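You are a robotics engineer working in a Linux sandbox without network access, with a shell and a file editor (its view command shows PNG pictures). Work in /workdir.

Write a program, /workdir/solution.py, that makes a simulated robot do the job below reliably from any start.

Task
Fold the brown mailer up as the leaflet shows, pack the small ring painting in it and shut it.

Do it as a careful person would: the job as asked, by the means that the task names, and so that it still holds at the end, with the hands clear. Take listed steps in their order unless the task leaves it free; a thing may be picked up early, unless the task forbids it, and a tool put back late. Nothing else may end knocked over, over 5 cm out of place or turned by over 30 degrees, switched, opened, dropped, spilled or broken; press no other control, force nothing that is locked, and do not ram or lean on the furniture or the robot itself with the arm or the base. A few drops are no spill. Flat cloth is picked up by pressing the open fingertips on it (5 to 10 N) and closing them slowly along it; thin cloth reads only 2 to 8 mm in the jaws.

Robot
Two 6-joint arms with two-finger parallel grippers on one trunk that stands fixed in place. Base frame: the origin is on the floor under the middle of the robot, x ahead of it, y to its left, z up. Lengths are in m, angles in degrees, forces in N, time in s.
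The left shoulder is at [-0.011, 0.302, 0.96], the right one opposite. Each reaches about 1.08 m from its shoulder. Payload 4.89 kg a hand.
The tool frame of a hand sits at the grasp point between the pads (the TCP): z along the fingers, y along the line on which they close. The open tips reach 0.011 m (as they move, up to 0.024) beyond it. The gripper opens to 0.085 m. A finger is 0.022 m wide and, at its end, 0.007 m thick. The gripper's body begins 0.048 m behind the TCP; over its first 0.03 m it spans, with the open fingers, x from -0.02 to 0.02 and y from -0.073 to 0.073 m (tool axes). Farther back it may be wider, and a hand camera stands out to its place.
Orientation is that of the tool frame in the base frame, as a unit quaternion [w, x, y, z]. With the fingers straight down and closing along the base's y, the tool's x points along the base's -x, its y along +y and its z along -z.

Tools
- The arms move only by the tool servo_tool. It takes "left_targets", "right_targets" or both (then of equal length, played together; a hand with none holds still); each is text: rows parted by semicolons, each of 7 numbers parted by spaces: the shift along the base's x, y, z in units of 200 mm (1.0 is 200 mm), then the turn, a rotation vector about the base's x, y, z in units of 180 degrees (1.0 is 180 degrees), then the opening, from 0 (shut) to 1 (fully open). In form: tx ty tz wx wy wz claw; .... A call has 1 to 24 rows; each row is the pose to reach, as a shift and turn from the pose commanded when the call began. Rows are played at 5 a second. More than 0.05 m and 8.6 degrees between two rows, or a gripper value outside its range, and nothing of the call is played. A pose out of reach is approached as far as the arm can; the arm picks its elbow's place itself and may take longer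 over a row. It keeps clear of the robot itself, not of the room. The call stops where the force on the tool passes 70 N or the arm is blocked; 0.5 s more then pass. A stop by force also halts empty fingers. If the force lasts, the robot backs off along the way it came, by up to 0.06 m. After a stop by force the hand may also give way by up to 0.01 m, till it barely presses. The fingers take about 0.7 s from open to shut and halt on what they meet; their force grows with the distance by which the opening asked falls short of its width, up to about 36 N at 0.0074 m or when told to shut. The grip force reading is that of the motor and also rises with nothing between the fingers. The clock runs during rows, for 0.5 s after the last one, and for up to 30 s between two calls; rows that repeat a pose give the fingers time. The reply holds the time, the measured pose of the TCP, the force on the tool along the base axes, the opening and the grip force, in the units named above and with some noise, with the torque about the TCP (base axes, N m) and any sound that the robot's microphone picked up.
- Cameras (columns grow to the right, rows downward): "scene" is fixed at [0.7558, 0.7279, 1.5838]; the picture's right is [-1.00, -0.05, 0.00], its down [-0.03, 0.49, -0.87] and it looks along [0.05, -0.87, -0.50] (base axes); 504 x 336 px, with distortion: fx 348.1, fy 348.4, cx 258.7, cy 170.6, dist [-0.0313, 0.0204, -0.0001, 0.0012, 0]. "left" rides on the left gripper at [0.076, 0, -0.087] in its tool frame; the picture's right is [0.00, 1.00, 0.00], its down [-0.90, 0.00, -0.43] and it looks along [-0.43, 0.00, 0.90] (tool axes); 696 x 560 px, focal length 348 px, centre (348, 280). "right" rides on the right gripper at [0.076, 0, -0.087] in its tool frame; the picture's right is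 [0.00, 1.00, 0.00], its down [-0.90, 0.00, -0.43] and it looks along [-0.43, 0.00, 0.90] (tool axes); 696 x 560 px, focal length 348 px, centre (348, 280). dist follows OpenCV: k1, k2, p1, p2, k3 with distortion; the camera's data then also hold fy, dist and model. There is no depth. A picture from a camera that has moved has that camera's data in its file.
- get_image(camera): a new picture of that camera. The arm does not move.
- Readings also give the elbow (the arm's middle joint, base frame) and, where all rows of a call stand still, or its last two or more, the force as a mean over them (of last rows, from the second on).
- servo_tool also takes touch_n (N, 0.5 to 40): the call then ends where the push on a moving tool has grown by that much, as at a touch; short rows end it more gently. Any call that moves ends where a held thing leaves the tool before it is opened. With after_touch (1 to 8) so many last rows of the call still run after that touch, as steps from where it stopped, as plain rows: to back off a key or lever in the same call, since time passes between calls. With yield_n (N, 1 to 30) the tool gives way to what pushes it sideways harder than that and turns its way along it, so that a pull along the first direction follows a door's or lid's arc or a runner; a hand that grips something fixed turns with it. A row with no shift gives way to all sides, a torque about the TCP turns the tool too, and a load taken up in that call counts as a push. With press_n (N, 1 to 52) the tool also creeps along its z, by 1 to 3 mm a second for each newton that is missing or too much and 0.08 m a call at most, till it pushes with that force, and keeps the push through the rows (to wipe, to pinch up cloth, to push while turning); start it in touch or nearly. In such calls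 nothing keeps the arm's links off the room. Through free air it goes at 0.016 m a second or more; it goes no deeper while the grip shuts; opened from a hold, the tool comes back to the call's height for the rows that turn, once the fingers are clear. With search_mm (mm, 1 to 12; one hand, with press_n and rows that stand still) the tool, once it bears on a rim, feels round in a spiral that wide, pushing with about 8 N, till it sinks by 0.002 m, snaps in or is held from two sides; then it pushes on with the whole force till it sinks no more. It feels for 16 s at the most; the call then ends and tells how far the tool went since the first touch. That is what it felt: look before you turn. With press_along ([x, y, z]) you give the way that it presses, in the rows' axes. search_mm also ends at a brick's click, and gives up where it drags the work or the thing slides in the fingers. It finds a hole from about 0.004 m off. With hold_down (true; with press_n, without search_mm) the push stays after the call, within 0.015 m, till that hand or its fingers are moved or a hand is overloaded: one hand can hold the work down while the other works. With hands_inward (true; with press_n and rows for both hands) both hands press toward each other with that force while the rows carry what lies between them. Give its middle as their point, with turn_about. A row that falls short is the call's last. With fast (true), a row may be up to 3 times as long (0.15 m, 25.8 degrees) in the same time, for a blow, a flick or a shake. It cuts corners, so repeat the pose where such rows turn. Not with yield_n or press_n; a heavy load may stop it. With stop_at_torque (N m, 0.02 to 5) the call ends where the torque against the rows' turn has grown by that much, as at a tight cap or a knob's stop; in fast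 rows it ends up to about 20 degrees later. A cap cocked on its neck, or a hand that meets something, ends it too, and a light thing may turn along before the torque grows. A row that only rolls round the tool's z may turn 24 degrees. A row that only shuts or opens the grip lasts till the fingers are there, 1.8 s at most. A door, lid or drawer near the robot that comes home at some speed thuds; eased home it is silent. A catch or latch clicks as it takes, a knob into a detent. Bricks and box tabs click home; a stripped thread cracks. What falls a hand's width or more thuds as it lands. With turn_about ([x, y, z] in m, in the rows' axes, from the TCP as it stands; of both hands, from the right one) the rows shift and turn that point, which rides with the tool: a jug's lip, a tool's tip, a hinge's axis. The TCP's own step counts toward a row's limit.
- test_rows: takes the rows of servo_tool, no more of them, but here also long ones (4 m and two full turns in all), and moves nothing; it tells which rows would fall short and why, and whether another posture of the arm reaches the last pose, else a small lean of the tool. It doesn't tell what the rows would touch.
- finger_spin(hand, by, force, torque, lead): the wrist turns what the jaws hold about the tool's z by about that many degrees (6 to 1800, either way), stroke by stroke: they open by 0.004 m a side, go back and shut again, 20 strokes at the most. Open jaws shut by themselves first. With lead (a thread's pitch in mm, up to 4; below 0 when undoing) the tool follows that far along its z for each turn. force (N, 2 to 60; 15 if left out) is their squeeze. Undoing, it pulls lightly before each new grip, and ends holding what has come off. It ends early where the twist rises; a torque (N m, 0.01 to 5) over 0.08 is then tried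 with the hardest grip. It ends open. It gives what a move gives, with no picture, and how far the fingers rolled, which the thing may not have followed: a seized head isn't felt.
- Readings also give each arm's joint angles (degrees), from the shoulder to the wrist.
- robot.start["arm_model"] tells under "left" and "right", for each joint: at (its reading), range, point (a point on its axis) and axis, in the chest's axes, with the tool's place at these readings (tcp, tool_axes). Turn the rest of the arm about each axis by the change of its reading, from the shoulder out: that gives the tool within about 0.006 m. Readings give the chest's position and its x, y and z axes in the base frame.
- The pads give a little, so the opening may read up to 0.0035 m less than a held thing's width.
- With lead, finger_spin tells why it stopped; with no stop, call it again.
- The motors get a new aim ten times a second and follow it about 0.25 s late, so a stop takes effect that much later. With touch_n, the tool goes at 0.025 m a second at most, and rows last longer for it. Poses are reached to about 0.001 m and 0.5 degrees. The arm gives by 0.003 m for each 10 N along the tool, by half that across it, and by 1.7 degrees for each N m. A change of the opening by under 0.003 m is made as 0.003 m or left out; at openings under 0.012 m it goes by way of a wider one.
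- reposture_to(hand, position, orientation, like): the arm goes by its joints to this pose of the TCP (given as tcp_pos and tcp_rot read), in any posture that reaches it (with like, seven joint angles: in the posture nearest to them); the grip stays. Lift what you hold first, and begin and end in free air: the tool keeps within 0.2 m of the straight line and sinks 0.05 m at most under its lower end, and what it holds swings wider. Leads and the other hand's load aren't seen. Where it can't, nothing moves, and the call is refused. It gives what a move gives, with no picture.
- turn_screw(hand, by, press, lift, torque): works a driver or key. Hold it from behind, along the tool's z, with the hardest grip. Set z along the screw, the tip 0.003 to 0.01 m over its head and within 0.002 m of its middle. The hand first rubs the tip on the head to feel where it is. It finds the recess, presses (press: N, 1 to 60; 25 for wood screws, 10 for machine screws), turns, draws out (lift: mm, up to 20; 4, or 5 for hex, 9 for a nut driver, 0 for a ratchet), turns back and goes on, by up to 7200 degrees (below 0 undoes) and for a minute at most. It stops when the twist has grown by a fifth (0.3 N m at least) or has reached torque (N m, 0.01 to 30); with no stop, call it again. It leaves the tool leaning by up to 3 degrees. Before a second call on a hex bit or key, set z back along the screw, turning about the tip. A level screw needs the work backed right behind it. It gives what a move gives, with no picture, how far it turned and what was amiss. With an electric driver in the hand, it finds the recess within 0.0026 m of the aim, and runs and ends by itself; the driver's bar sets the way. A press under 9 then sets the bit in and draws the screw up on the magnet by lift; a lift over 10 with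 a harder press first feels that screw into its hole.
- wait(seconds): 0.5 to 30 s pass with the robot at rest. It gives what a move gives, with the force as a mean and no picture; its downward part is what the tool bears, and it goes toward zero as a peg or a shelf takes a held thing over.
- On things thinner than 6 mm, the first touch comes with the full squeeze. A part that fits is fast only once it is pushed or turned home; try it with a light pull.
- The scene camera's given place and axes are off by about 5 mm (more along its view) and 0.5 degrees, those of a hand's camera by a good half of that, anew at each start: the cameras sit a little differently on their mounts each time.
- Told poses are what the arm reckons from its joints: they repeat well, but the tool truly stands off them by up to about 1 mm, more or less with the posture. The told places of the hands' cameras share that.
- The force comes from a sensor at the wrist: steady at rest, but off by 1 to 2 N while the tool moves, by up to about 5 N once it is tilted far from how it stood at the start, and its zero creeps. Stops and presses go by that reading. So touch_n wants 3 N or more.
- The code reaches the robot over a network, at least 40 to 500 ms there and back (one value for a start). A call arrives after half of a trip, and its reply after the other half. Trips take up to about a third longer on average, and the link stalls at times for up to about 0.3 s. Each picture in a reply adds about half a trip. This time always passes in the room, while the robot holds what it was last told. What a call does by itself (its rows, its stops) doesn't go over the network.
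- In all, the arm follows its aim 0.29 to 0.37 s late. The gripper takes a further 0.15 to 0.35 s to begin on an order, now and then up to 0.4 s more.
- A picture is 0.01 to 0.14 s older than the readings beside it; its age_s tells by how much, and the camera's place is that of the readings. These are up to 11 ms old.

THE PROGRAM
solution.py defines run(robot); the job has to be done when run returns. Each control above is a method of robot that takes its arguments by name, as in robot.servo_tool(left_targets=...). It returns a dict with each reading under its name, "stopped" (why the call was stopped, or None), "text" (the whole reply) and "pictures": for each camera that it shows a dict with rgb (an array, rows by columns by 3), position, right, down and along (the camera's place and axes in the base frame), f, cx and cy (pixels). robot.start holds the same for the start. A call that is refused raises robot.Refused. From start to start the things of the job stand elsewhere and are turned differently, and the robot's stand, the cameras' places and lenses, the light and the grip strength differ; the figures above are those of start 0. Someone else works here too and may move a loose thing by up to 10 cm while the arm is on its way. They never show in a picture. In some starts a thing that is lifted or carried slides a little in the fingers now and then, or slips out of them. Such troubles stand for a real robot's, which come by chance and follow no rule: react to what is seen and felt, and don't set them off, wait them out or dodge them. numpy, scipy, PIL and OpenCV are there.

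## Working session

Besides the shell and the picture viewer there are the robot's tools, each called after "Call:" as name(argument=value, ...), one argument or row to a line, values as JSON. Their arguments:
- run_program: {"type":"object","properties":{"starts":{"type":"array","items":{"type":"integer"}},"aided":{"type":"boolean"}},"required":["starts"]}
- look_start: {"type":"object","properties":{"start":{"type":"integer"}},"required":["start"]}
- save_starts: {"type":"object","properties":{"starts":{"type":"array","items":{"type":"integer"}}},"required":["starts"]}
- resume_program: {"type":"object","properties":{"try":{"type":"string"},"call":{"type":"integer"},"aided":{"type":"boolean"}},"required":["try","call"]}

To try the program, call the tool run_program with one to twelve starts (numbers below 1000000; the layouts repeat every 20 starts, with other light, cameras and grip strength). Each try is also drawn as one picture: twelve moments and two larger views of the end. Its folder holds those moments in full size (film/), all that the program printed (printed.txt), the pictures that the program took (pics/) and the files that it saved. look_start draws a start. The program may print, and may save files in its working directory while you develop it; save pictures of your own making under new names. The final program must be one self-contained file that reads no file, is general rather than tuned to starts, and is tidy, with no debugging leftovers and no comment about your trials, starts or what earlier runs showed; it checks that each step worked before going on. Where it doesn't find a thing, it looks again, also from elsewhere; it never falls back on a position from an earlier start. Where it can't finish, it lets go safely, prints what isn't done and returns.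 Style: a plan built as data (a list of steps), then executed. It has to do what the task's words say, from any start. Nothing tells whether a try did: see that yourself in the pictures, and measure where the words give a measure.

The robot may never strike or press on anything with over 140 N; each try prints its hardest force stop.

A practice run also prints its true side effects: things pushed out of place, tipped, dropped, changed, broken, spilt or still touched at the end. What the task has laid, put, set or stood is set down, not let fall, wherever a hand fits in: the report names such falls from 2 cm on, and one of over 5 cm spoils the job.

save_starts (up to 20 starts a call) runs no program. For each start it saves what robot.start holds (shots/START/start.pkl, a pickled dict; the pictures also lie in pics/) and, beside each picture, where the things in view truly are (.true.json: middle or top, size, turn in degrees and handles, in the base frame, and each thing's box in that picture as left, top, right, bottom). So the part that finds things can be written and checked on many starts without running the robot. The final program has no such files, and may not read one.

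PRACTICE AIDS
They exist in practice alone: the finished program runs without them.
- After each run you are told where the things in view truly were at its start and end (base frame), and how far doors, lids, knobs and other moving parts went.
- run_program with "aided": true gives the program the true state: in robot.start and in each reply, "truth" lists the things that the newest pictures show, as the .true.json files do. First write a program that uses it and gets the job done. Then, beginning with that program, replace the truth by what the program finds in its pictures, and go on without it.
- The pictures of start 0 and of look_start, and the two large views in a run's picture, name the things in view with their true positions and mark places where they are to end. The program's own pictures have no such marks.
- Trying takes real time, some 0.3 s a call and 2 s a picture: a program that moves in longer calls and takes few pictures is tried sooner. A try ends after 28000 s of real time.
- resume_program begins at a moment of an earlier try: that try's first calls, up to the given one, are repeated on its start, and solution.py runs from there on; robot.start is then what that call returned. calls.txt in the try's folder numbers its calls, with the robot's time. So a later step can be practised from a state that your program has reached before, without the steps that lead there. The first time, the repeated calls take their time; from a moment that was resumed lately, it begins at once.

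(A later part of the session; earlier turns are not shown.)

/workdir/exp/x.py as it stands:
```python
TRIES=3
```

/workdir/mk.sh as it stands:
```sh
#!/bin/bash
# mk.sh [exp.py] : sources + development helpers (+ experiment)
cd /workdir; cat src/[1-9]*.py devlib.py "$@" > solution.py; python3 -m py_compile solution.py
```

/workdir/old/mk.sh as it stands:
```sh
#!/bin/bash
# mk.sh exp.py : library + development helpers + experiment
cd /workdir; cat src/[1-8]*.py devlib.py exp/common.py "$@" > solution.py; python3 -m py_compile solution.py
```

View /workdir/runs/118_start211/film.png

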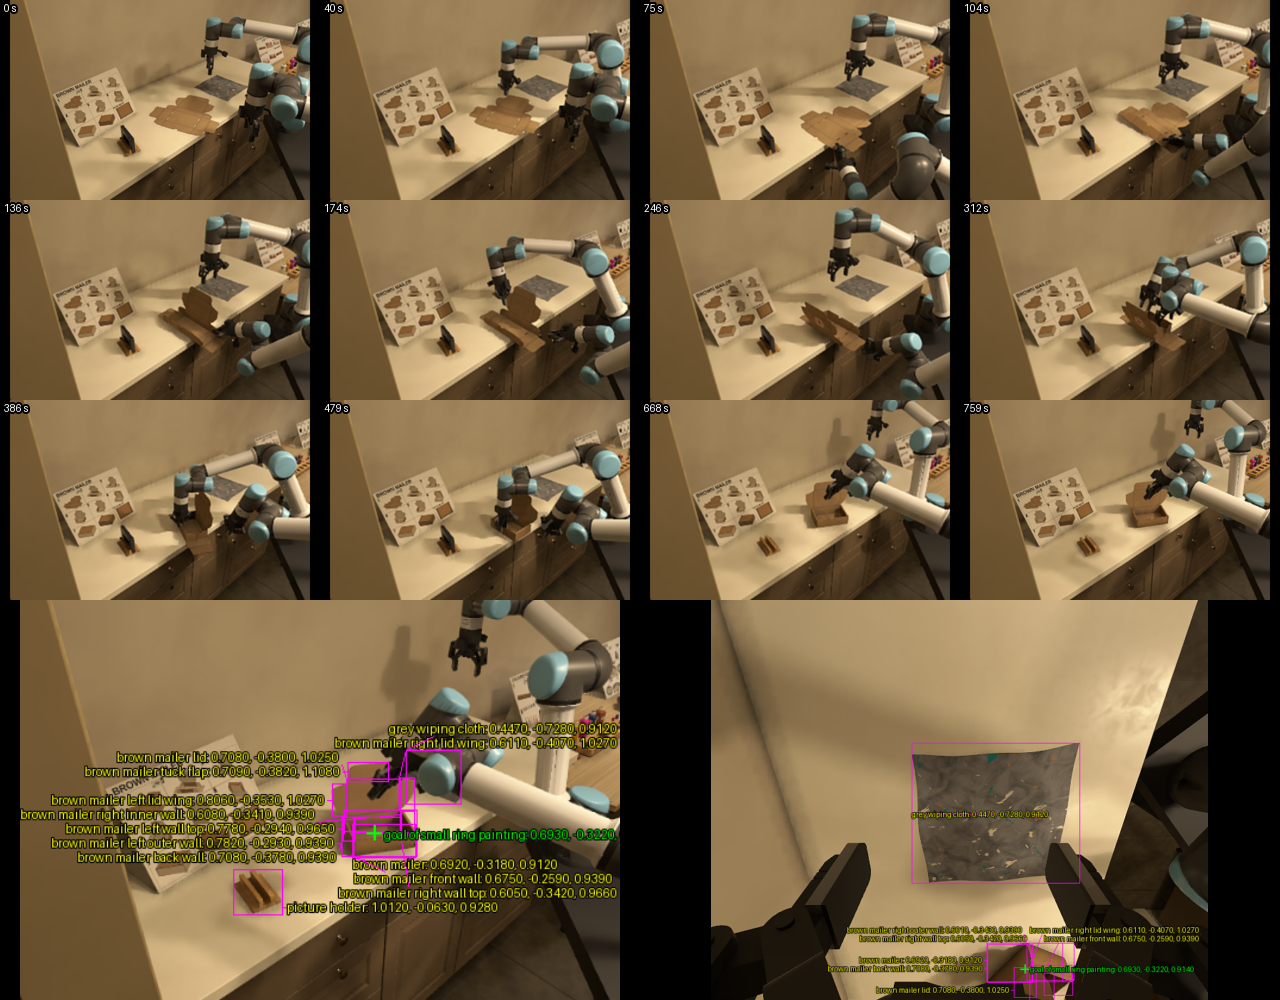

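```bash
cd /workdir && ls runs/118_start211 runs/118_start211/film; ls runs/118_start211/pics | head -4; sed -n 206,222p runs/118_start211/calls.txt | cut -c1-260; echo; sed -n 88,107p runs/118_start213/calls.txt | cut -c1-160
```

```text
runs/118_start211:
calls.txt
film
film.png
pics
printed.txt
solution.py

runs/118_start211/film:
00_0s.png
01_40s.png
02_75s.png
03_104s.png
04_136s.png
05_174s.png
06_246s.png
07_312s.png
08_386s.png
09_479s.png
10_668s.png
11_759s.png
000_left.json
000_left.png
000_right.json
000_right.png
206 512.0 s servo_tool
207 514.1 s servo_tool
208 515.5 s servo_tool
209 516.6 s servo_tool
210 519.9 s servo_tool
211 525.5 s servo_tool
212 527.4 s servo_tool
213 529.2 s servo_tool
214 530.5 s servo_tool
215 532.7 s servo_tool
216 533.1 s get_image
217 536.9 s servo_tool
218 537.1 s get_image
219 538.5 s servo_tool
220 538.7 s get_image
221 541.2 s servo_tool
222 541.4 s get_image

88 206.6 s servo_tool
89 208.8 s servo_tool
90 208.8 s get_image
91 214.9 s servo_tool
92 216.3 s servo_tool
93 216.4 s get_image
94 219.5 s servo_tool
95 221.4 s servo_tool
96 222.8 s servo_tool
97 224.8 s servo_tool
98 226.0 s servo_tool
99 231.3 s servo_tool
100 232.6 s servo_tool
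101 232.7 s get_image
102 235.5 s servo_tool
103 235.6 s get_image
104 238.8 s servo_tool
105 238.9 s get_image
106 242.1 s servo_tool
107 242.2 s get_image
```

```bash
cd /workdir && echo TRIES=2 > exp/x.py && ./mk.sh exp/log.py exp/x.py; cat exp/slip.py | head -30; cat exp/drop.py
```

```text
def run(robot):
    k=int(os.getcwd().split('start')[1]); job=Job(robot)
    S=pickle.load(open(f'/workdir/shots/{k%20}/survey.pkl','rb')); job.room.edge=Frame(*S['E']); job.note_mailer(S['box']); job.note_painting(S['painting'])
    job.ground=Ground.__new__(Ground); job.ground.edge=job.edge; job.ground.gaps=S['gaps']; job.height_felt=True
    job.right.brown=card_tint(View(robot.start['pictures']['right'],job.right)); DEV['step']=(8,'painting')
    pickle.dump(dict(model={k:job.robot.start[k] for k in ('arm_model','chest position')}),open('step08.pkl','wb'))
    folding_station(job); box=closing_station(job)
    def where(tag):
        r=robot.get_image(camera='scene'); T=things(r); p=T.get('small ring painting'); h=T.get('picture holder')
        _print(tag,p and (job.edge.to_local(p['centre']).round(0),round(wrap(p['yaw']-job.edge.yaw)),p.get('tilt')),h and job.edge.to_local(h['centre']).round(0))
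    hand,tilt,grip=painting_pick(job); side=standing_side(job,box,hand,tilt)[1]
    try:
        take_hold(job,hand,grip,grip[2],70,'painting'); grip=opened(grip,0); t0=hand.reply['t']; p0=hand.tip
        corners=(job.room.things.pop("painting")[::6]-grip[0])@grip[1]/MM; hand.load=np.c_[corners,np.full(len(corners),6.0)]
        hand.move(moved(grip,0.03*UP),shift=0.01); hand.move(moved(grip,0.06*UP))
        hand.travel(painting_grip(box.at(0,-35,120),side*box.u,UP,tilt))
        hand.move(leaning_grip(box,side,*PAINTING_LEAN,25,tilt))
        hand.touch(leaning_grip(box,side,*PAINTING_LEAN,6,tilt),3)
        r=robot.get_image(camera='scene'); p=things(r).get('small ring painting'); g=hand.measured(0)
        want=box.at(0,PAINTING_LEAN[0],CARD+6)+MM*(PAINTING_HEIGHT*dipping(-box.v,-72)+PAINTING_THICKNESS*dipping(box.v,72-90))/2
        _print(k,hand.name,'carried; off',p and ((p['centre']-want)@g[1]/MM).round(1),p and (round(wrap(2*(p['yaw']-box.yaw))/2,1),p['tilt']),'w',hand.width)
    except Trouble as e:
        _print(k,hand.name,e,'dt %.1f'%(hand.reply['t']-t0),'way',((hand.tip-p0)@job.edge.axes/MM).round(0),hand.sounds.strip())
        hand.load=hand.load[:0]; hand.pose=hand.measured(0); robot.wait(seconds=1); where('  lies')
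        hand.grip(60); hand.play(densify(hand.pose,[backed(hand.pose,80)])); hand.busy=False
        spot=np.array(things(robot.get_image(camera='scene'))['small ring painting']['centre'])
        for az in (-90,0,-180): job.view_of(spot,az,380)
# the painting is let fall on the way to the box, once
_hmove=Hand.travel
def _travel(h,goal,settle=0):
    if len(h.load) and not DEV.get('dropped'):
        DEV['dropped']=True; rows=h.route(goal); n=int(len(rows)*DEV['part'])
        if n: h.play(rows[:n])
        if DEV.get('tip'):
            ax=cross(UP,h.pose[1][:,1]); h.move((h.pose[0],turning(unit(ax),DEV['tip'])@h.pose[1],0))
        h.load=h.load[:0]; h.grip(60); h.grip(0); raise Trouble('dropped')
    _hmove(h,goal,settle)
Hand.travel=_travel
```

Call:
run_program(
  starts=[211,213,209,214],
  aided=true,
)

```text
start 211: the program ran to its end; ended at 750 s after 318 calls; force stops 0; side effects: none; picture: runs/119_start211/film.png
truly, at the start (base frame, m): brown mailer middle [0.725, -0.322, 0.913], turned 157.0 degrees; small ring painting middle [1.012, -0.063, 0.967], turned -55.0 degrees; brown mailer inside top [0.724, -0.326, 0.914], turned 157.0 degrees; brown mailer right lid wing middle [0.563, -0.444, 0.913], turned to 0.0 degrees (shut 90.0, open 0.0); brown mailer lid middle [0.657, -0.482, 0.913], turned to 0.0 degrees (shut 90.0, open 0.0); brown mailer right back ear middle [0.584, -0.356, 0.913], turned to -0.0 degrees (shut 90.0, open 0.0); brown mailer tuck flap middle [0.625, -0.559, 0.912], turned to 0.0 degrees (shut 90.0, open 0.0); brown mailer back wall middle [0.691, -0.403, 0.913], turned to -0.1 degrees (shut 90.0, open 0.0); brown mailer left lid wing middle [0.75, -0.524, 0.913], turned to 0.0 degrees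 (shut 90.0, open 0.0); brown mailer right outer wall middle [0.615, -0.275, 0.913], turned to -0.0 degrees (shut 90.0, open 0.0); brown mailer right wall top middle [0.587, -0.263, 0.913], turned to -0.0 degrees (shut 90.0, open 0.0); brown mailer right inner wall middle [0.56, -0.252, 0.913], turned to 0.0 degrees (shut 90.0, open 0.0); brown mailer left back ear middle [0.799, -0.447, 0.913], turned to -0.0 degrees (shut 90.0, open 0.0); brown mailer left outer wall middle [0.836, -0.369, 0.913], turned to -0.0 degrees (shut 90.0, open 0.0); brown mailer right front ear middle [0.652, -0.196, 0.913], turned to -0.0 degrees (shut 90.0, open 0.0); brown mailer front wall middle [0.76, -0.241, 0.913], turned to -0.0 degrees (shut 90.0, open 0.0)
truly, at the end (base frame, m): brown mailer middle [0.626, -0.274, 0.912], turned -73.0 degrees; brown mailer inside top [0.63, -0.273, 0.914], turned -73.0 degrees; brown mailer left wall top middle [0.6, -0.188, 0.965], turned to 92.6 degrees (shut 90.0, open 0.0); brown mailer left outer wall middle [0.599, -0.185, 0.939], turned to 89.5 degrees (shut 90.0, open 0.0); brown mailer left inner wall middle [0.601, -0.192, 0.939], turned to 86.6 degrees (shut 90.0, open 0.0); brown mailer left lid wing middle [0.602, -0.196, 0.944], turned to 88.8 degrees (shut 90.0, open 0.0); brown mailer lid middle [0.626, -0.274, 0.963], turned to 90.8 degrees (shut 90.0, open 0.0); brown mailer front wall middle [0.567, -0.292, 0.939], turned to 89.1 degrees (shut 90.0, open 0.0); brown mailer back wall middle [0.684, -0.257, 0.939], turned to 91.4 degrees (shut 90.0, open 0.0); brown mailer right wall top middle [0.652, -0.361, 0.966], turned to 90.4 degrees (shut 90.0, open 0.0); brown mailer right front ear middle [0.618, -0.371, 0.938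], turned to 89.5 degrees (shut 90.0, open 0.0); brown mailer right inner wall middle [0.651, -0.357, 0.939], turned to 88.9 degrees (shut 90.0, open 0.0); brown mailer right outer wall middle [0.653, -0.364, 0.939], turned to 89.5 degrees (shut 90.0, open 0.0)
truly, parts that move: brown mailer right lid wing turns from 90 (shut) to 0 (open) degrees: 0 at the start, 0 to 144.4 on the way, 88.8 at the end; brown mailer lid turns from 90 (shut) to 0 (open) degrees: 0 at the start, -10.8 to 90.9 on the way, 90.8 at the end; brown mailer right back ear turns from 90 (shut) to 0 (open) degrees: -0 at the start, -10.5 to 140.9 on the way, 89.5 at the end; brown mailer tuck flap turns from 90 (shut) to 0 (open) degrees: 0 at the start, -0.8 to 121.5 on the way, 88.7 at the end; brown mailer back wall turns from 90 (shut) to 0 (open) degrees: -0.1 at the start, -0.1 to 142 on the way, 91.4 at the end; brown mailer left lid wing turns from 90 (shut) to 0 (open) degrees: 0 at the start, 0 to 144.2 on the way, 88.8 at the end; brown mailer right outer wall turns from 90 (shut) to 0 (open) degrees: -0 at the start, -3.2 to 90.5 on the way, 89.5 at the end; brown mailer right wall top turns from 90 (shut) to 0 (open) degrees: -0 at the start, -1.2 to 99.4 on the way, 90.4 at the end
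The mailer is folded, packed and shut.

start 213: the program ran to its end; ended at 751 s after 337 calls; force stops 0; side effects: none; picture: runs/119_start213/film.png
truly, at the start (base frame, m): brown mailer middle [0.849, -0.273, 0.913], turned 97.0 degrees; small ring painting middle [1.049, -0.051, 0.967], turned 98.0 degrees; brown mailer inside top [0.845, -0.273, 0.914], turned 97.0 degrees; brown mailer tuck flap middle [0.594, -0.306, 0.912], turned to 0.0 degrees (shut 90.0, open 0.0); brown mailer lid middle [0.676, -0.296, 0.913], turned to 0.0 degrees (shut 90.0, open 0.0); brown mailer right lid wing middle [0.661, -0.195, 0.913], turned to 0.0 degrees (shut 90.0, open 0.0); brown mailer left lid wing middle [0.687, -0.396, 0.913], turned to 0.0 degrees (shut 90.0, open 0.0); brown mailer back wall middle [0.761, -0.284, 0.913], turned to -0.1 degrees (shut 90.0, open 0.0); brown mailer right back ear middle [0.748, -0.168, 0.913], turned to -0.0 degrees (shut 90.0, open 0.0); brown mailer left back ear middle [0.778, -0.4, 0.913], turned to -0.0 degrees (shut 90.0, open 0.0)
truly, at the end (base frame, m): brown mailer middle [0.61, -0.292, 0.912], turned -74.0 degrees; brown mailer inside top [0.614, -0.291, 0.914], turned -74.0 degrees; brown mailer left wall top middle [0.586, -0.205, 0.965], turned to 93.6 degrees (shut 90.0, open 0.0); brown mailer left outer wall middle [0.585, -0.202, 0.939], turned to 89.5 degrees (shut 90.0, open 0.0); brown mailer left lid wing middle [0.587, -0.213, 0.944], turned to 88.8 degrees (shut 90.0, open 0.0); brown mailer left inner wall middle [0.587, -0.209, 0.939], turned to 85.6 degrees (shut 90.0, open 0.0); brown mailer left back ear middle [0.618, -0.196, 0.937], turned to 89.5 degrees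 (shut 90.0, open 0.0); brown mailer lid middle [0.611, -0.292, 0.963], turned to 90.8 degrees (shut 90.0, open 0.0); brown mailer front wall middle [0.551, -0.309, 0.939], turned to 89.1 degrees (shut 90.0, open 0.0); brown mailer tuck flap middle [0.554, -0.308, 0.938], turned to 88.7 degrees (shut 90.0, open 0.0); brown mailer back wall middle [0.669, -0.275, 0.939], turned to 91.4 degrees (shut 90.0, open 0.0); brown mailer right lid wing middle [0.632, -0.371, 0.944], turned to 88.8 degrees (shut 90.0, open 0.0); brown mailer right wall top middle [0.635, -0.379, 0.966], turned to 90.4 degrees (shut 90.0, open 0.0); brown mailer right front ear middle [0.602, -0.388, 0.938], turned to 89.5 degrees (shut 90.0, open 0.0); brown mailer right inner wall middle [0.634, -0.375, 0.939], turned to 88.8 degrees (shut 90.0, open 0.0); brown mailer right outer wall middle [0.636, -0.382, 0.939], turned to 89.5 degrees (shut 90.0, open 0.0)
truly, parts that move: brown mailer tuck flap turns from 90 (shut) to 0 (open) degrees: 0 at the start, -0.9 to 120 on the way, 88.7 at the end; brown mailer lid turns from 90 (shut) to 0 (open) degrees: 0 at the start, -10.8 to 90.8 on the way, 90.8 at the end; brown mailer right lid wing turns from 90 (shut) to 0 (open) degrees: 0 at the start, 0 to 141.8 on the way, 88.8 at the end; brown mailer left lid wing turns from 90 (shut) to 0 (open) degrees: 0 at the start, 0 to 142.1 on the way, 88.8 at the end; brown mailer back wall turns from 90 (shut) to 0 (open) degrees: -0.1 at the start, -0.1 to 141.5 on the way, 91.4 at the end; brown mailer right back ear turns from 90 (shut) to 0 (open) degrees: -0 at the start, -8.1 to 140.6 on the way, 89.5 at the end; brown mailer left back ear turns from 90 (shut) to 0 (open) degrees: -0 at the start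, -11.6 to 139.5 on the way, 89.5 at the end; brown mailer left outer wall turns from 90 (shut) to 0 (open) degrees: -0 at the start, -2.1 to 90.5 on the way, 89.5 at the end
The mailer is folded, packed and shut.

start 209: the program ran to its end; ended at 732 s after 330 calls; force stops 0; side effects: none; picture: runs/119_start209/film.png
truly, at the start (base frame, m): brown mailer middle [0.745, -0.001, 0.913], turned -56.0 degrees; small ring painting middle [0.812, 0.344, 0.967], turned -177.0 degrees; brown mailer inside top [0.748, 0.001, 0.914], turned -56.0 degrees; brown mailer front wall middle [0.672, -0.05, 0.913], turned to -0.0 degrees (shut 90.0, open 0.0); brown mailer right front ear middle [0.738, -0.147, 0.913], turned to -0.0 degrees (shut 90.0, open 0.0); brown mailer left front ear middle [0.608, 0.048, 0.913], turned to -0.0 degrees (shut 90.0, open 0.0); brown mailer right outer wall middle [0.812, -0.101, 0.913], turned to -0.0 degrees (shut 90.0, open 0.0); brown mailer right wall top middle [0.828, -0.126, 0.913], turned to -0.0 degrees (shut 90.0, open 0.0); brown mailer left outer wall middle [0.678, 0.098, 0.913], turned to -0.0 degrees (shut 90.0, open 0.0); brown mailer right inner wall middle [0.845, -0.15, 0.913], turned to 0.0 degrees (shut 90.0, open 0.0); brown mailer left wall top middle [0.662, 0.123, 0.913], turned to -0.0 degrees (shut 90.0, open 0.0); brown mailer left inner wall middle [0.646, 0.148, 0.913], turned to 0.0 degrees (shut 90.0, open 0.0); brown mailer back wall middle [0.818, 0.048, 0.913], turned to -0.1 degrees (shut 90.0, open 0.0); brown mailer right back ear middle [0.882, -0.051, 0.913], turned to -0.0 degrees (shut 90.0, open 0.0)
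truly, at the end (base frame, m): brown mailer middle [0.62, -0.216, 0.912], turned -60.0 degrees; small ring painting middle [0.631, -0.21, 0.922], turned 120.0 degrees; brown mailer left wall top middle [0.574, -0.138, 0.965], turned to 92.7 degrees (shut 90.0, open 0.0); brown mailer left front ear middle [0.544, -0.156, 0.938], turned to 89.5 degrees (shut 90.0, open 0.0); brown mailer left outer wall middle [0.573, -0.135, 0.939], turned to 89.5 degrees (shut 90.0, open 0.0); brown mailer left lid wing middle [0.578, -0.145, 0.944], turned to 88.8 degrees (shut 90.0, open 0.0); brown mailer left inner wall middle [0.576, -0.142, 0.939], turned to 86.6 degrees (shut 90.0, open 0.0); brown mailer left back ear middle [0.603, -0.121, 0.937], turned to 89.5 degrees (shut 90.0, open 0.0); brown mailer lid middle [0.62, -0.216, 0.963], turned to 90.8 degrees (shut 90.0, open 0.0); brown mailer front wall middle [0.566, -0.247, 0.939], turned to 89.2 degrees (shut 90.0, open 0.0); brown mailer tuck flap middle [0.569, -0.246, 0.938], turned to 88.7 degrees (shut 90.0, open 0.0); brown mailer back wall middle [0.672, -0.185, 0.939], turned to 91.3 degrees (shut 90.0, open 0.0); brown mailer right lid wing middle [0.661, -0.288, 0.944], turned to 88.8 degrees (shut 90.0, open 0.0); brown mailer right wall top middle [0.665, -0.294, 0.965], turned to 92.4 degrees (shut 90.0, open 0.0); brown mailer right front ear middle [0.635, -0.311, 0.938], turned to 89.5 degrees (shut 90.0, open 0.0); brown mailer right inner wall middle [0.663, -0.291, 0.939], turned to 86.8 degrees (shut 90.0, open 0.0)
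truly, parts that move: brown mailer front wall turns from 90 (shut) to 0 (open) degrees: -0 at the start, -0.1 to 141.9 on the way, 89.2 at the end; brown mailer right front ear turns from 90 (shut) to 0 (open) degrees: -0 at the start, -9.7 to 139.5 on the way, 89.5 at the end; brown mailer left front ear turns from 90 (shut) to 0 (open) degrees: -0 at the start, -11.9 to 142.3 on the way, 89.5 at the end; brown mailer right outer wall turns from 90 (shut) to 0 (open) degrees: -0 at the start, -9.8 to 90.5 on the way, 89.5 at the end; brown mailer right wall top turns from 90 (shut) to 0 (open) degrees: -0 at the start, -1.1 to 99.5 on the way, 92.4 at the end; brown mailer left outer wall turns from 90 (shut) to 0 (open) degrees: -0 at the start, -2.1 to 90.5 on the way, 89.5 at the end; brown mailer right inner wall turns from 90 (shut) to 0 (open) degrees: 0 at the start, -0.8 to 108.4 on the way, 86.8 at the end; brown mailer left wall top turns from 90 (shut) to 0 (open) degrees: -0 at the start, -0 to 99.5 on the way, 92.7 at the end
The mailer is folded, packed and shut.

start 214: the program ran to its end; ended at 771 s after 320 calls; force stops 0; side effects: none; picture: runs/119_start214/film.png
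truly, at the start (base frame, m): brown mailer middle [0.695, -0.321, 0.912], turned -137.0 degrees; small ring painting middle [0.951, -0.121, 0.967], turned 147.0 degrees; brown mailer inside top [0.698, -0.323, 0.914], turned -137.0 degrees; brown mailer right inner wall middle [0.563, -0.442, 0.912], turned to 0.0 degrees (shut 90.0, open 0.0); brown mailer right wall top middle [0.585, -0.422, 0.912], turned to 0.0 degrees (shut 90.0, open 0.0); brown mailer right outer wall middle [0.607, -0.402, 0.912], turned to 0.0 degrees (shut 90.0, open 0.0); brown mailer right back ear middle [0.668, -0.464, 0.912], turned to 0.0 degrees (shut 90.0, open 0.0); brown mailer right front ear middle [0.551, -0.336, 0.912], turned to -0.0 degrees (shut 90.0, open 0.0); brown mailer right lid wing middle [0.74, -0.519, 0.912], turned to 0.0 degrees (shut 90.0, open 0.0); brown mailer back wall middle [0.755, -0.386, 0.912], turned to -0.0 degrees (shut 90.0, open 0.0); brown mailer front wall middle [0.636, -0.256, 0.912], turned to 0.0 degrees (shut 90.0, open 0.0); brown mailer lid middle [0.813, -0.449, 0.912], turned to -0.0 degrees (shut 90.0, open 0.0); grey wiping cloth middle [0.412, -0.763, 0.912], its own corners [[0.206, -0.78, 0.912], [0.42, -0.963, 0.912], [0.608, -0.75, 0.912], [0.394, -0.567, 0.912]], 100% lying open; brown mailer tuck flap middle [0.869, -0.51, 0.912], turned to -0.0 degrees (shut 90.0, open 0.0)
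truly, at the end (base frame, m): brown mailer middle [0.617, -0.294, 0.912], turned -73.0 degrees; small ring painting middle [0.627, -0.291, 0.922], turned 105.0 degrees; brown mailer inside top [0.621, -0.293, 0.914], turned -73.0 degrees; brown mailer left wall top middle [0.591, -0.207, 0.965], turned to 92.6 degrees (shut 90.0, open 0.0); brown mailer left front ear middle [0.558, -0.217, 0.938], turned to 89.5 degrees (shut 90.0, open 0.0); brown mailer left outer wall middle [0.59, -0.204, 0.939], turned to 89.5 degrees (shut 90.0, open 0.0); brown mailer left inner wall middle [0.592, -0.211, 0.939], turned to 86.6 degrees (shut 90.0, open 0.0); brown mailer left lid wing middle [0.593, -0.215, 0.944], turned to 88.8 degrees (shut 90.0, open 0.0); brown mailer left back ear middle [0.623, -0.198, 0.937], turned to 89.5 degrees (shut 90.0, open 0.0); brown mailer lid middle [0.617, -0.294, 0.963], turned to 90.8 degrees (shut 90.0, open 0.0); brown mailer front wall middle [0.558, -0.312, 0.939], turned to 89.2 degrees (shut 90.0, open 0.0); brown mailer back wall middle [0.675, -0.276, 0.939], turned to 91.2 degrees (shut 90.0, open 0.0); brown mailer right lid wing middle [0.64, -0.373, 0.944], turned to 88.8 degrees (shut 90.0, open 0.0); brown mailer right wall top middle [0.643, -0.38, 0.965], turned to 92.4 degrees (shut 90.0, open 0.0); brown mailer right front ear middle [0.61, -0.39, 0.938], turned to 89.5 degrees (shut 90.0, open 0.0); brown mailer right inner wall middle [0.642, -0.377, 0.939], turned to 86.8 degrees (shut 90.0, open 0.0)
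truly, parts that move: brown mailer right inner wall turns from 90 (shut) to 0 (open) degrees: 0 at the start, -0.9 to 108.6 on the way, 86.8 at the end; brown mailer right wall top turns from 90 (shut) to 0 (open) degrees: 0 at the start, -1.3 to 99.5 on the way, 92.4 at the end; brown mailer right outer wall turns from 90 (shut) to 0 (open) degrees: 0 at the start, -4 to 90.5 on the way, 89.5 at the end; brown mailer right back ear turns from 90 (shut) to 0 (open) degrees: 0 at the start, -7.2 to 141.3 on the way, 89.6 at the end; brown mailer right front ear turns from 90 (shut) to 0 (open) degrees: -0 at the start, -6.7 to 142.3 on the way, 89.5 at the end; brown mailer right lid wing turns from 90 (shut) to 0 (open) degrees: 0 at the start, 0 to 141.1 on the way, 88.8 at the end; brown mailer back wall turns from 90 (shut) to 0 (open) degrees: -0 at the start, -0.1 to 140.9 on the way, 91.2 at the end; brown mailer front wall turns from 90 (shut) to 0 (open) degrees: 0 at the start, -0.1 to 140.7 on the way, 89.2 at the end
The mailer is folded, packed and shut.
```

```bash
cd /workdir && wc -l src/*.py && ls runs | tail -20 && cat src/90_plan.py
```

```text
  104 src/10_geo.py
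  380 src/20_rig.py
   96 src/30_model.py
  434 src/40_sight.py
  194 src/50_poses.py
  100 src/60_job.py
  299 src/70_moving.py
  253 src/80_skills.py
  110 src/90_plan.py
 1970 total
115_start112
116_start69
117_start128
117_start129
118_start209
118_start211
118_start213
118_start214
118_start215
118_start216
118_start217
118_start218
118_start219
118_start220
118_start223
118_start228
119_start209
119_start211
119_start213
119_start214


# ---------------------------------------------------------------- checks

def surveyed(job, _):
    return "painting" in job.room.things


def overhanging(job, _):
    job.look()
    return job.height_felt and job.edge.to_local(job.box.to_base(BLANK_MIDDLE))[1] < WORK_DEPTH + 30


def creased(job, folds):
    """The picture shows these panels at about these angles."""
    job.look(folds)
    return all(abs(job.folds.get(name, 0) - angle) < 20 for name, angle in folds.items())


def locked(job, folds):
    """The wall's tabs have clicked into the floor, and the picture shows the box so."""
    job.look(folds)
    return folds.keys() <= job.locked.keys()


def painting_inside(job, _):
    state = find_packed(job.look(), job.box)
    if state:
        job.note_painting(state)
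    return state is not None


def painting_flat(job, _):
    return painting_inside(job, _) and job.painting["lean"] < 45


def lid_down(job, folds):
    """From above a lid that stands ajar looks shut, so the camera also looks across it from behind."""
    if not creased(job, folds):
        return False
    view = job.view_of(job.box.at(0, 0, WALL), job.box.yaw - job.edge.yaw + 135, 380, (42, 54))
    shut, ajar = (MAILER.mask(view, state_of(job.box, {**job.folds, "lid": lid})) for lid in (88, 80))
    strip = ajar > cv2.dilate(shut, np.ones((3, 3), np.uint8))
    return card_evidence(view, job.edge)[strip].sum() <= 0.4 * strip.sum()


# ---------------------------------------------------------------- the plan

# The mailer is brought to the step's `station`; `folds` are the angles that its panels have once the step is done.
Step = namedtuple("Step", "name station action arguments check folds", defaults=({},))

PLAN = [
    Step("find the mailer and the painting", None, survey, (), surveyed),
    Step("draw the blank to the counter's edge", None, drag_blank, (), overhanging),
    Step("fold the front wall up", folding_station, fold_wall, ("front",), creased, {"front": 82.0}),
    Step("fold the back wall up", folding_station, fold_wall, ("back",), creased, {"back": 80.0}),
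    Step("fold the first two ears in", folding_station, fold_ears, (1,), creased, ears(1)),
    Step("fold the other two ears in", turned_station, fold_ears, (-1,), creased, ears(-1)),
    Step("roll the first side wall over and lock it", turned_station, roll_side, (-1,), locked, side_wall(-1)),
    Step("roll the other side wall over and lock it", folding_station, roll_side, (1,), locked, side_wall(1)),
    Step("stand the painting in the box", packing_station, stand_painting, (), painting_inside),
    Step("lay the painting flat", None, lay_painting, (), painting_flat),
    Step("fold one wing of the lid in", closing_station, fold_wing, (1,), creased, {("wing", 1): 84.0}),
    Step("fold the other wing in", closing_station, fold_wing, (-1,), creased, {("wing", -1): 84.0}),
    Step("fold the flap", closing_station, fold_flap, (), creased, {"flap": 55.0}),
    Step("shut the lid", closing_station, shut_lid, (), lid_down, {"lid": 90.0, "flap": 90.0}),
]
TRIES = 4


def withdraw(job):
    """The hands that are at work set down what they carry, let go and draw back."""
    for hand in (job.left, job.right):
        if hand.busy:
            hand.pose = hand.measured(hand.pose[2])
            if len(hand.load):
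                hand.touch(moved(hand.pose, -0.25 * UP), 5)
                hand.load = hand.load[:0]
            hand.grip(min(FULL_OPEN, hand.width + 20))
            hand.play(densify(hand.pose, [backed(hand.pose, 80)]))
            hand.busy = False


def carry_out(job, step):
    """Do the step and see that it worked, trying again if it did not; tell whether it is done."""
    for attempt in range(TRIES):
        job.wary = attempt == 0
        try:
            withdraw(job)
            if attempt and step.check(job, step.folds):
                return True
            if step.station:
                bring(job, step.station(job))
            step.action(job, *step.arguments)
            if step.check(job, step.folds):
                return True
            print(f"{step.name}: it has not worked")
        except (Trouble, ValueError, job.robot.Refused) as trouble:
            print(f"{step.name}: {trouble}")
    return False


def run(robot):
    job = Job(robot)
    for number, step in enumerate(PLAN):
        if not carry_out(job, step):
            withdraw(job)
            print("Not done: " + "; ".join(left.name for left in PLAN[number:]))
            return
    print("The mailer is folded, packed and shut.")
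```

```bash
cd /workdir && cat src/70_moving.py
```

```text
# ---------------------------------------------------------------- finding things and moving the mailer about

WORK_DEPTH = 70.0   # mm from the counter's edge to the mailer's middle: a finger then fits under its near side
PRESSED_TIP = 2.2   # mm above the counter that a fingertip reads when it presses on the flat card
DRAG_LEAD = 1.24    # the fingertips creep on the card, so they go this much farther than it is to go
# Where the flat blank can be pinched, on either side of it.
SPOTS = [(45, -88), (75, -88), (116, -85), (116, -95), (182, -28), (182, 28), (120, 86), (118, 95), (103, 190),
         (45, 256), (0, 256)]


def glimpse_blank(job):
    """The first sight of the blank and the counter's edge; the hand turns and tips till it has both."""
    hand, view = job.right, View(job.robot.start["pictures"]["right"], job.right)
    start = hand.pose
    for tip, turn in ((0, 0), (20, 0), (20, 45), (20, -45), (35, 0), (0, 0)):
        if tip or turn or hand.pose is not start:
            hand.move((start[0], turning(UP, turn) @ turning([0, -1, 0], tip) @ start[1], FULL_OPEN), settle=1)
            view = job.picture()
        hand.brown = card_tint(view)
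        state, share = find_blank(view)
        job.room.edge = find_counter_edge([view], MM * state["z"], job.left.arm.base) if share > 0.6 else None
        if job.edge:
            return job.note_mailer(state)
    raise Trouble("no flat mailer is to be seen on the counter")


def adjust_camera(job, height=None):
    """Correct the camera's mount so that all first views agree on the blank, at this height if it is known."""
    views, state = job.first_views
    spreads = dict(x=20, y=20, yaw=5, **({"z": 20} if height is None else {}))
    state, share = MAILER.fit([(view, card_evidence(view, job.edge)) for view in views],
                              state if height is None else {**state, "z": height / MM}, spreads, job.right.mount)
    if share < 0.7:
        raise Trouble("the pictures disagree on where the mailer lies")
    above = [view for view in views if job.edge.to_local(view.told_place)[1] > -30] or views
    edge = find_counter_edge(above, MM * state["z"], job.left.arm.base, job.edge) or job.edge
    job.room.edge = Frame([*edge.origin[:2], MM * state["z"]], edge.yaw)
    job.first_views = views, state


def survey(job):
    """Look the counter over, from several sides."""
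    job.right.mount[:] = 0
    if job.box is None:
        glimpse_blank(job)
    else:
        job.look()
    middle = job.box.to_base(BLANK_MIDDLE)
    views = [job.view_of(middle + MM * along * job.edge.u, azimuth)
             for along, azimuth in ((0, 0), (200, -90), (-220, -90), (0, -180))]
    job.first_views = views, state_of(job.box, {})
    adjust_camera(job)
    job.note_mailer(job.first_views[1])
    job.ground = Ground(job.edge, *job.first_views)
    painting, share = find_painting(views, job.edge)
    job.painting = painting if share > 0.05 else None
    job.look_for_painting()


def close_in(job, hand, ready, stand_off, thing="mailer"):
    """Go to the pose along the fingers, after a last glance at the thing."""
    hand.travel(backed(ready, stand_off), settle=1)
    job.confirm(thing)
    hand.approach(ready)


def shut_on(hand, thickness):
    """Shut the fingers on a thing of this thickness; it reads thicker if it lies askew between them."""
    hand.grip(0)
    if not 0.75 * thickness - 0.5 < hand.width < thickness + 4.6:
        raise Trouble(f"the {hand.name} hand's fingers did not find what they were to hold")


def take_hold(job, hand, pose, opening, stand_off, thing="mailer"):
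    close_in(job, hand, opened(pose, opening), stand_off, thing)
    shut_on(hand, CARD if thing == "mailer" else PAINTING_THICKNESS)


def let_go(hand, opening, way):
    """Open the fingers and draw them back."""
    hand.grip(opening)
    hand.move(backed(hand.pose, way))


def press_floor(job, above, force):
    """The right hand's shut fingers go to the card and press; `above` gives their pose for a height."""
    hand = job.right
    hand.travel(above(150), settle=1)
    job.confirm()
    hand.move(above(75))
    hand.approach(above(14))
    hand.touch(above(-6), 5)
    hand.press(force, hold=True)
    if hand.force[2] < force / 2 or abs(job.box.to_local(hand.tip)[2] - CARD) > 9:
        raise Trouble("the right hand did not come to bear on the card")


def drag_blank(job):
    """Press on the flat blank and draw it to the counter's edge. The press also tells the counter's height."""
    hand, box = job.right, job.box
    station = job.edge.to_local(folding_station(job).to_base(BLANK_MIDDLE))[0]
    way = min((job.edge.at(station + along, WORK_DEPTH) - box.to_base(BLANK_MIDDLE) for along in range(-120, 161, 20)),
              key=lambda way: np.linalg.norm(way) / MM / 4 + crowding(
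                  job, [Frame(box.origin + part * way, box.yaw) for part in np.linspace(0, 1, 8)]))
    spot = max(itertools.product((-40, 0, 40), (0, 30, 90)), key=lambda spot: -abs(job.edge.to_local(
        box.at(*spot) + way)[1] - WORK_DEPTH) - abs(spot[0]) - abs(spot[1] - 30))
    axes = max((tool_axes(dipping(job.edge.v, pitch), heading(job.edge.yaw + side))
                for pitch in (90, 80) for side in (-90, -45, -135, 0)),
               key=lambda axes: min(AMPLE_ROOM, hand.room_at(
                   [tip_pose(box.at(*spot, height), axes) for height in (150, 0)], job.left.joints)))
    press_floor(job, lambda height: tip_pose(box.at(*spot, height), axes), 17)
    height = hand.tip[2]
    hand.press(17, moved(hand.pose, DRAG_LEAD * way), hold=True)
    height = min(height, hand.tip[2]) - MM * PRESSED_TIP
    hand.rise(20)
    if not job.height_felt:
        adjust_camera(job, height)
        job.height_felt = True
    job.note_mailer(state_of(Frame([*(box.origin + way)[:2], job.edge.origin[2]], box.yaw), job.folds))
    hand.move(moved(hand.pose, 0.07 * UP))


def crowding(job, frames, folds=None):
    """A cost for how near the mailer comes to other things in these places."""
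    points = card_points(job.folds if folds is None else folds)
    short = [max(0.0, 25 - job.ground.gap(frame.to_base(points))) for frame in frames]
    return 5 * (max(short) + np.mean(short))


def course(job, goal, turn, middle, via=None):
    """The mailer's places on its way to the goal. It turns about its point `middle`: at `via`, or as it goes."""
    stops = [(job.box.to_base(middle), 0)] + ([] if via is None else [(via, 0), (via, turn)])
    stops += [(goal.to_base(middle), turn)]
    frames = [job.box]
    for (first, turned), (last, to_turn) in zip(stops, stops[1:]):
        count = int(np.ceil(max(np.linalg.norm(last - first) / 0.02, abs(to_turn - turned) / 7)))
        for part in np.linspace(0, 1, count + 1)[1:]:
            pivot = Frame(first + part * (last - first), job.box.yaw + turned + part * (to_turn - turned))
            frames.append(Frame(pivot.to_base(-middle), pivot.yaw))
    return frames


def blank_grips(job, frames):
    """Ways for the left hand to pinch the overhanging blank, each with its poses for as long as it overhangs."""
    for pitch, (u, v), side, way, camera in itertools.product((0, 12), SPOTS, (1, -1), range(0, 360, 15), (1, -1)):
        overhanging = itertools.takewhile(lambda frame: job.edge.to_local(frame.at(side * u, v))[1] < -22
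                                          and abs(wrap(frame.yaw + way - job.edge.yaw - 90)) < 55, frames)
        yield [tipped(pinch(frame, "base", {}, (side * u, v), way, camera, lift=0.7 + pitch / 1.4), pitch)
               for frame in overhanging]


def wall_grips(job, frames):
    """Ways for the right hand to carry the box along by its front wall."""
    for (u, way), camera in itertools.product(((0, 90), (20, 110), (-20, 70)), (1, -1)):
        yield [pinch(frame, "front", job.folds, (u, -84), way, camera, lift=0.5) for frame in frames]


def clear_of_card(job, pose):
    centres = pose[0] + MM * GRIPPER_BALLS[:, :3] @ pose[1].T
    return gap_between(centres, GRIPPER_BALLS[:, 3], job.room.things["mailer"]) > 14


def alike(job, box, place):
    miss = job.edge.to_local(box.origin) - job.edge.to_local(place.origin)
    return abs(miss[0]) < 20 and abs(miss[1]) < 8 and abs(wrap(box.yaw - place.yaw)) < 4


def longest_grip(job, hand, grips, stand_off):
    """The poses of that grip which the hand can keep up longest."""
    best = (0, -np.inf, [])
    usable = [poses for poses in grips if poses[1:] and clear_of_card(job, poses[0])]
    for poses in sorted(usable, key=len, reverse=True):
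        if len(poses) < best[0] or best[:2] >= (len(poses), AMPLE_ROOM):
            break
        rooms = list(itertools.takewhile(lambda room: room > 4, (
            hand.room_at(closing_in(pose, stand_off) + [before], hand.other.joints)
            for before, pose in zip(poses[:1] + poses, poses))))
        best = max(best, (len(rooms), min(rooms + [AMPLE_ROOM]), poses[:len(rooms)]), key=lambda option: option[:2])
    return best[2]


def stroke(job, goal, passed):
    """Slide the mailer toward the goal as far as one grip takes it, but not back to a place that it has `passed`."""
    hand, grips, middle, opening, stand_off = ((job.left, blank_grips, BLANK_MIDDLE, 38, 80) if job.flat else
                                               (job.right, wall_grips, np.zeros(3), 31, 55))
    turn, along = wrap(goal.yaw - job.box.yaw), job.edge.to_local(goal.to_base(middle))[0]
    vias = [None] + [job.edge.at(along + u, depth) for u in range(-120, 161, 20)
                     for depth in ([WORK_DEPTH] if job.flat else [WORK_DEPTH, 50, 130])]
    courses = [course(job, goal, way, middle, via) for via in vias for way in (turn, turn - np.sign(turn) * 360)]
    for frames in sorted(courses, key=lambda frames: 3 * len(frames) + crowding(job, frames))[:12]:
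        poses = longest_grip(job, hand, grips(job, frames), stand_off)
        end = frames[len(poses) - 1]
        if len(poses) >= min(4, len(frames)) and not any(alike(job, end, place) for place in passed):
            take_hold(job, hand, poses[0], opening, stand_off)
            hand.move(*poses[1:])
            job.note_mailer(state_of(end, job.folds))
            return let_go(hand, opening, stand_off)
    raise Trouble("no grip is found that would move the mailer on")


def bring(job, goal):
    """Slide the mailer about till it is seen at the goal."""
    passed = []
    while not alike(job, job.box, goal):
        if len(passed) == 10:
            raise Trouble("the mailer does not get to where it is needed")
        passed.append(job.box)
        if job.flat and job.edge.to_local(job.box.to_base(BLANK_MIDDLE))[1] > WORK_DEPTH + 30:
            drag_blank(job)
        else:
            stroke(job, goal, passed)
        job.look()


def room_for(tasks):
    """The least room that the tasks leave: each is a hand, its poses, and the pose of the other hand meanwhile."""
    room = AMPLE_ROOM + 6
    for hand, poses, other in tasks:
        beside = None if other is None else hand.other.arm.solve(other)
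        room = min(room, hand.room_at(poses, beside))
    return room


def worth(room):
    """What room is worth against other costs: the first few degrees count most."""
    return min(10 * room, 100 * room - 180)


def places(job, shifts, depths, turns):
    """Places for the mailer: shifted along the counter from where it is, at a depth from the edge, and turned."""
    here = job.edge.to_local(job.box.origin)[0]
    return [Frame(job.edge.at(here + shift, depth), job.edge.yaw + turn)
            for shift, depth, turn in itertools.product(shifts, depths, turns)]


def shift_to(job, place):
    return (place.origin - job.box.origin) @ job.edge.u / MM


def folding_station(job, side=1):
    """Where the tray is folded: at the counter's edge, with this side toward the robot."""
    def turned(box, side):
        return Frame(box.origin, box.yaw + 90 - 90 * side)

    def merit(place):
        tasks = [(job.left, [backed(ear_pinch(place, wall, angle), way) for angle, way in
                             ((0, 70), (0, 0), (70, 0), (WALL_OVERFOLD, 0), (86, 60))], None) for wall in ENDS]
        for near in (1, -1):
            box = turned(place, near)
            hold = floor_hold(box, near, CARD)
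            tasks += [(job.right, [floor_hold(box, near, 150), hold], None),
                      (job.left, [ear_push(box, near, end, 90) for end in (1, -1)], hold),
                      (job.left, side_raise(box, near)[::8] + side_roll(box, near, (45, 90)), hold)]
        clamp = ear_clamp(box, 1)
        tasks += [(job.right, [backed(clamp, 70), clamp], None),
                  (job.left, ear_draw(box, -1)[::5] + side_squeeze(box, -1)[:1], clamp)]
        return (worth(room_for(tasks)) - crowding(job, [place], {})
                - crowding(job, [Frame(place.origin, yaw) for yaw in range(0, 360, 20)], UPRIGHT) / 3
                - 10 * abs(wrap(place.yaw + 90 - job.edge.yaw)) - abs(shift_to(job, place)) / 20)

    if "folding" not in job.stations:
        job.stations["folding"] = max(places(job, range(-300, 301, 20), [WORK_DEPTH], (-90, -100, -80)), key=merit)
    return turned(job.stations["folding"], side)


def turned_station(job):
    return folding_station(job, -1)


def packing_station(job):
    """Where the painting is put in: well on the counter, with the lid behind the box and so out of the way."""
    def merit(box):
        packing = 2 * best_pick(job, picks, box).merit() if picks else 0
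        return packing - crowding(job, [box]) + (job.edge.to_local(box.origin)[1] - abs(shift_to(job, box) - 60)) / 10

    if "packing" not in job.stations:
        picks = painting_picks(job)
        job.stations["packing"] = max(places(job, range(-180, 221, 40), (100, 140), (0, -30)), key=merit)
    return job.stations["packing"]


def closing_station(job):
    """Where the box is shut: there both hands reach its lid."""
    def merit(box):
        flap = [flap_pinch(box, 0, 0), flap_pinch(box, -18, 104)]
        tasks = [(job.right, flap, None), (job.left, [backed(tray_hold(box), 60), tray_hold(box)], None),
                 (job.right, lid_tuck(box)[::2], None)]
        for side in (1, -1):
            holder, hold = job.left if side > 0 else job.right, lid_hold(box, side)
            tasks += [(holder, [backed(hold, 80), hold], None),
                      (holder.other, [wing_push(box, side, 0, 50), wing_push(box, side, WING_OVERFOLD)], hold)]
        return (worth(room_for(tasks)) - crowding(job, [box]) - abs(wrap(box.yaw - job.edge.yaw - 60)) / 3
                + job.edge.to_local(box.origin)[1] - abs(shift_to(job, box)) / 50)

    if "closing" not in job.stations:
        job.stations["closing"] = max(places(job, range(-180, 211, 30), (WORK_DEPTH, 50), range(30, 91, 15)), key=merit)
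    return job.stations["closing"]
```

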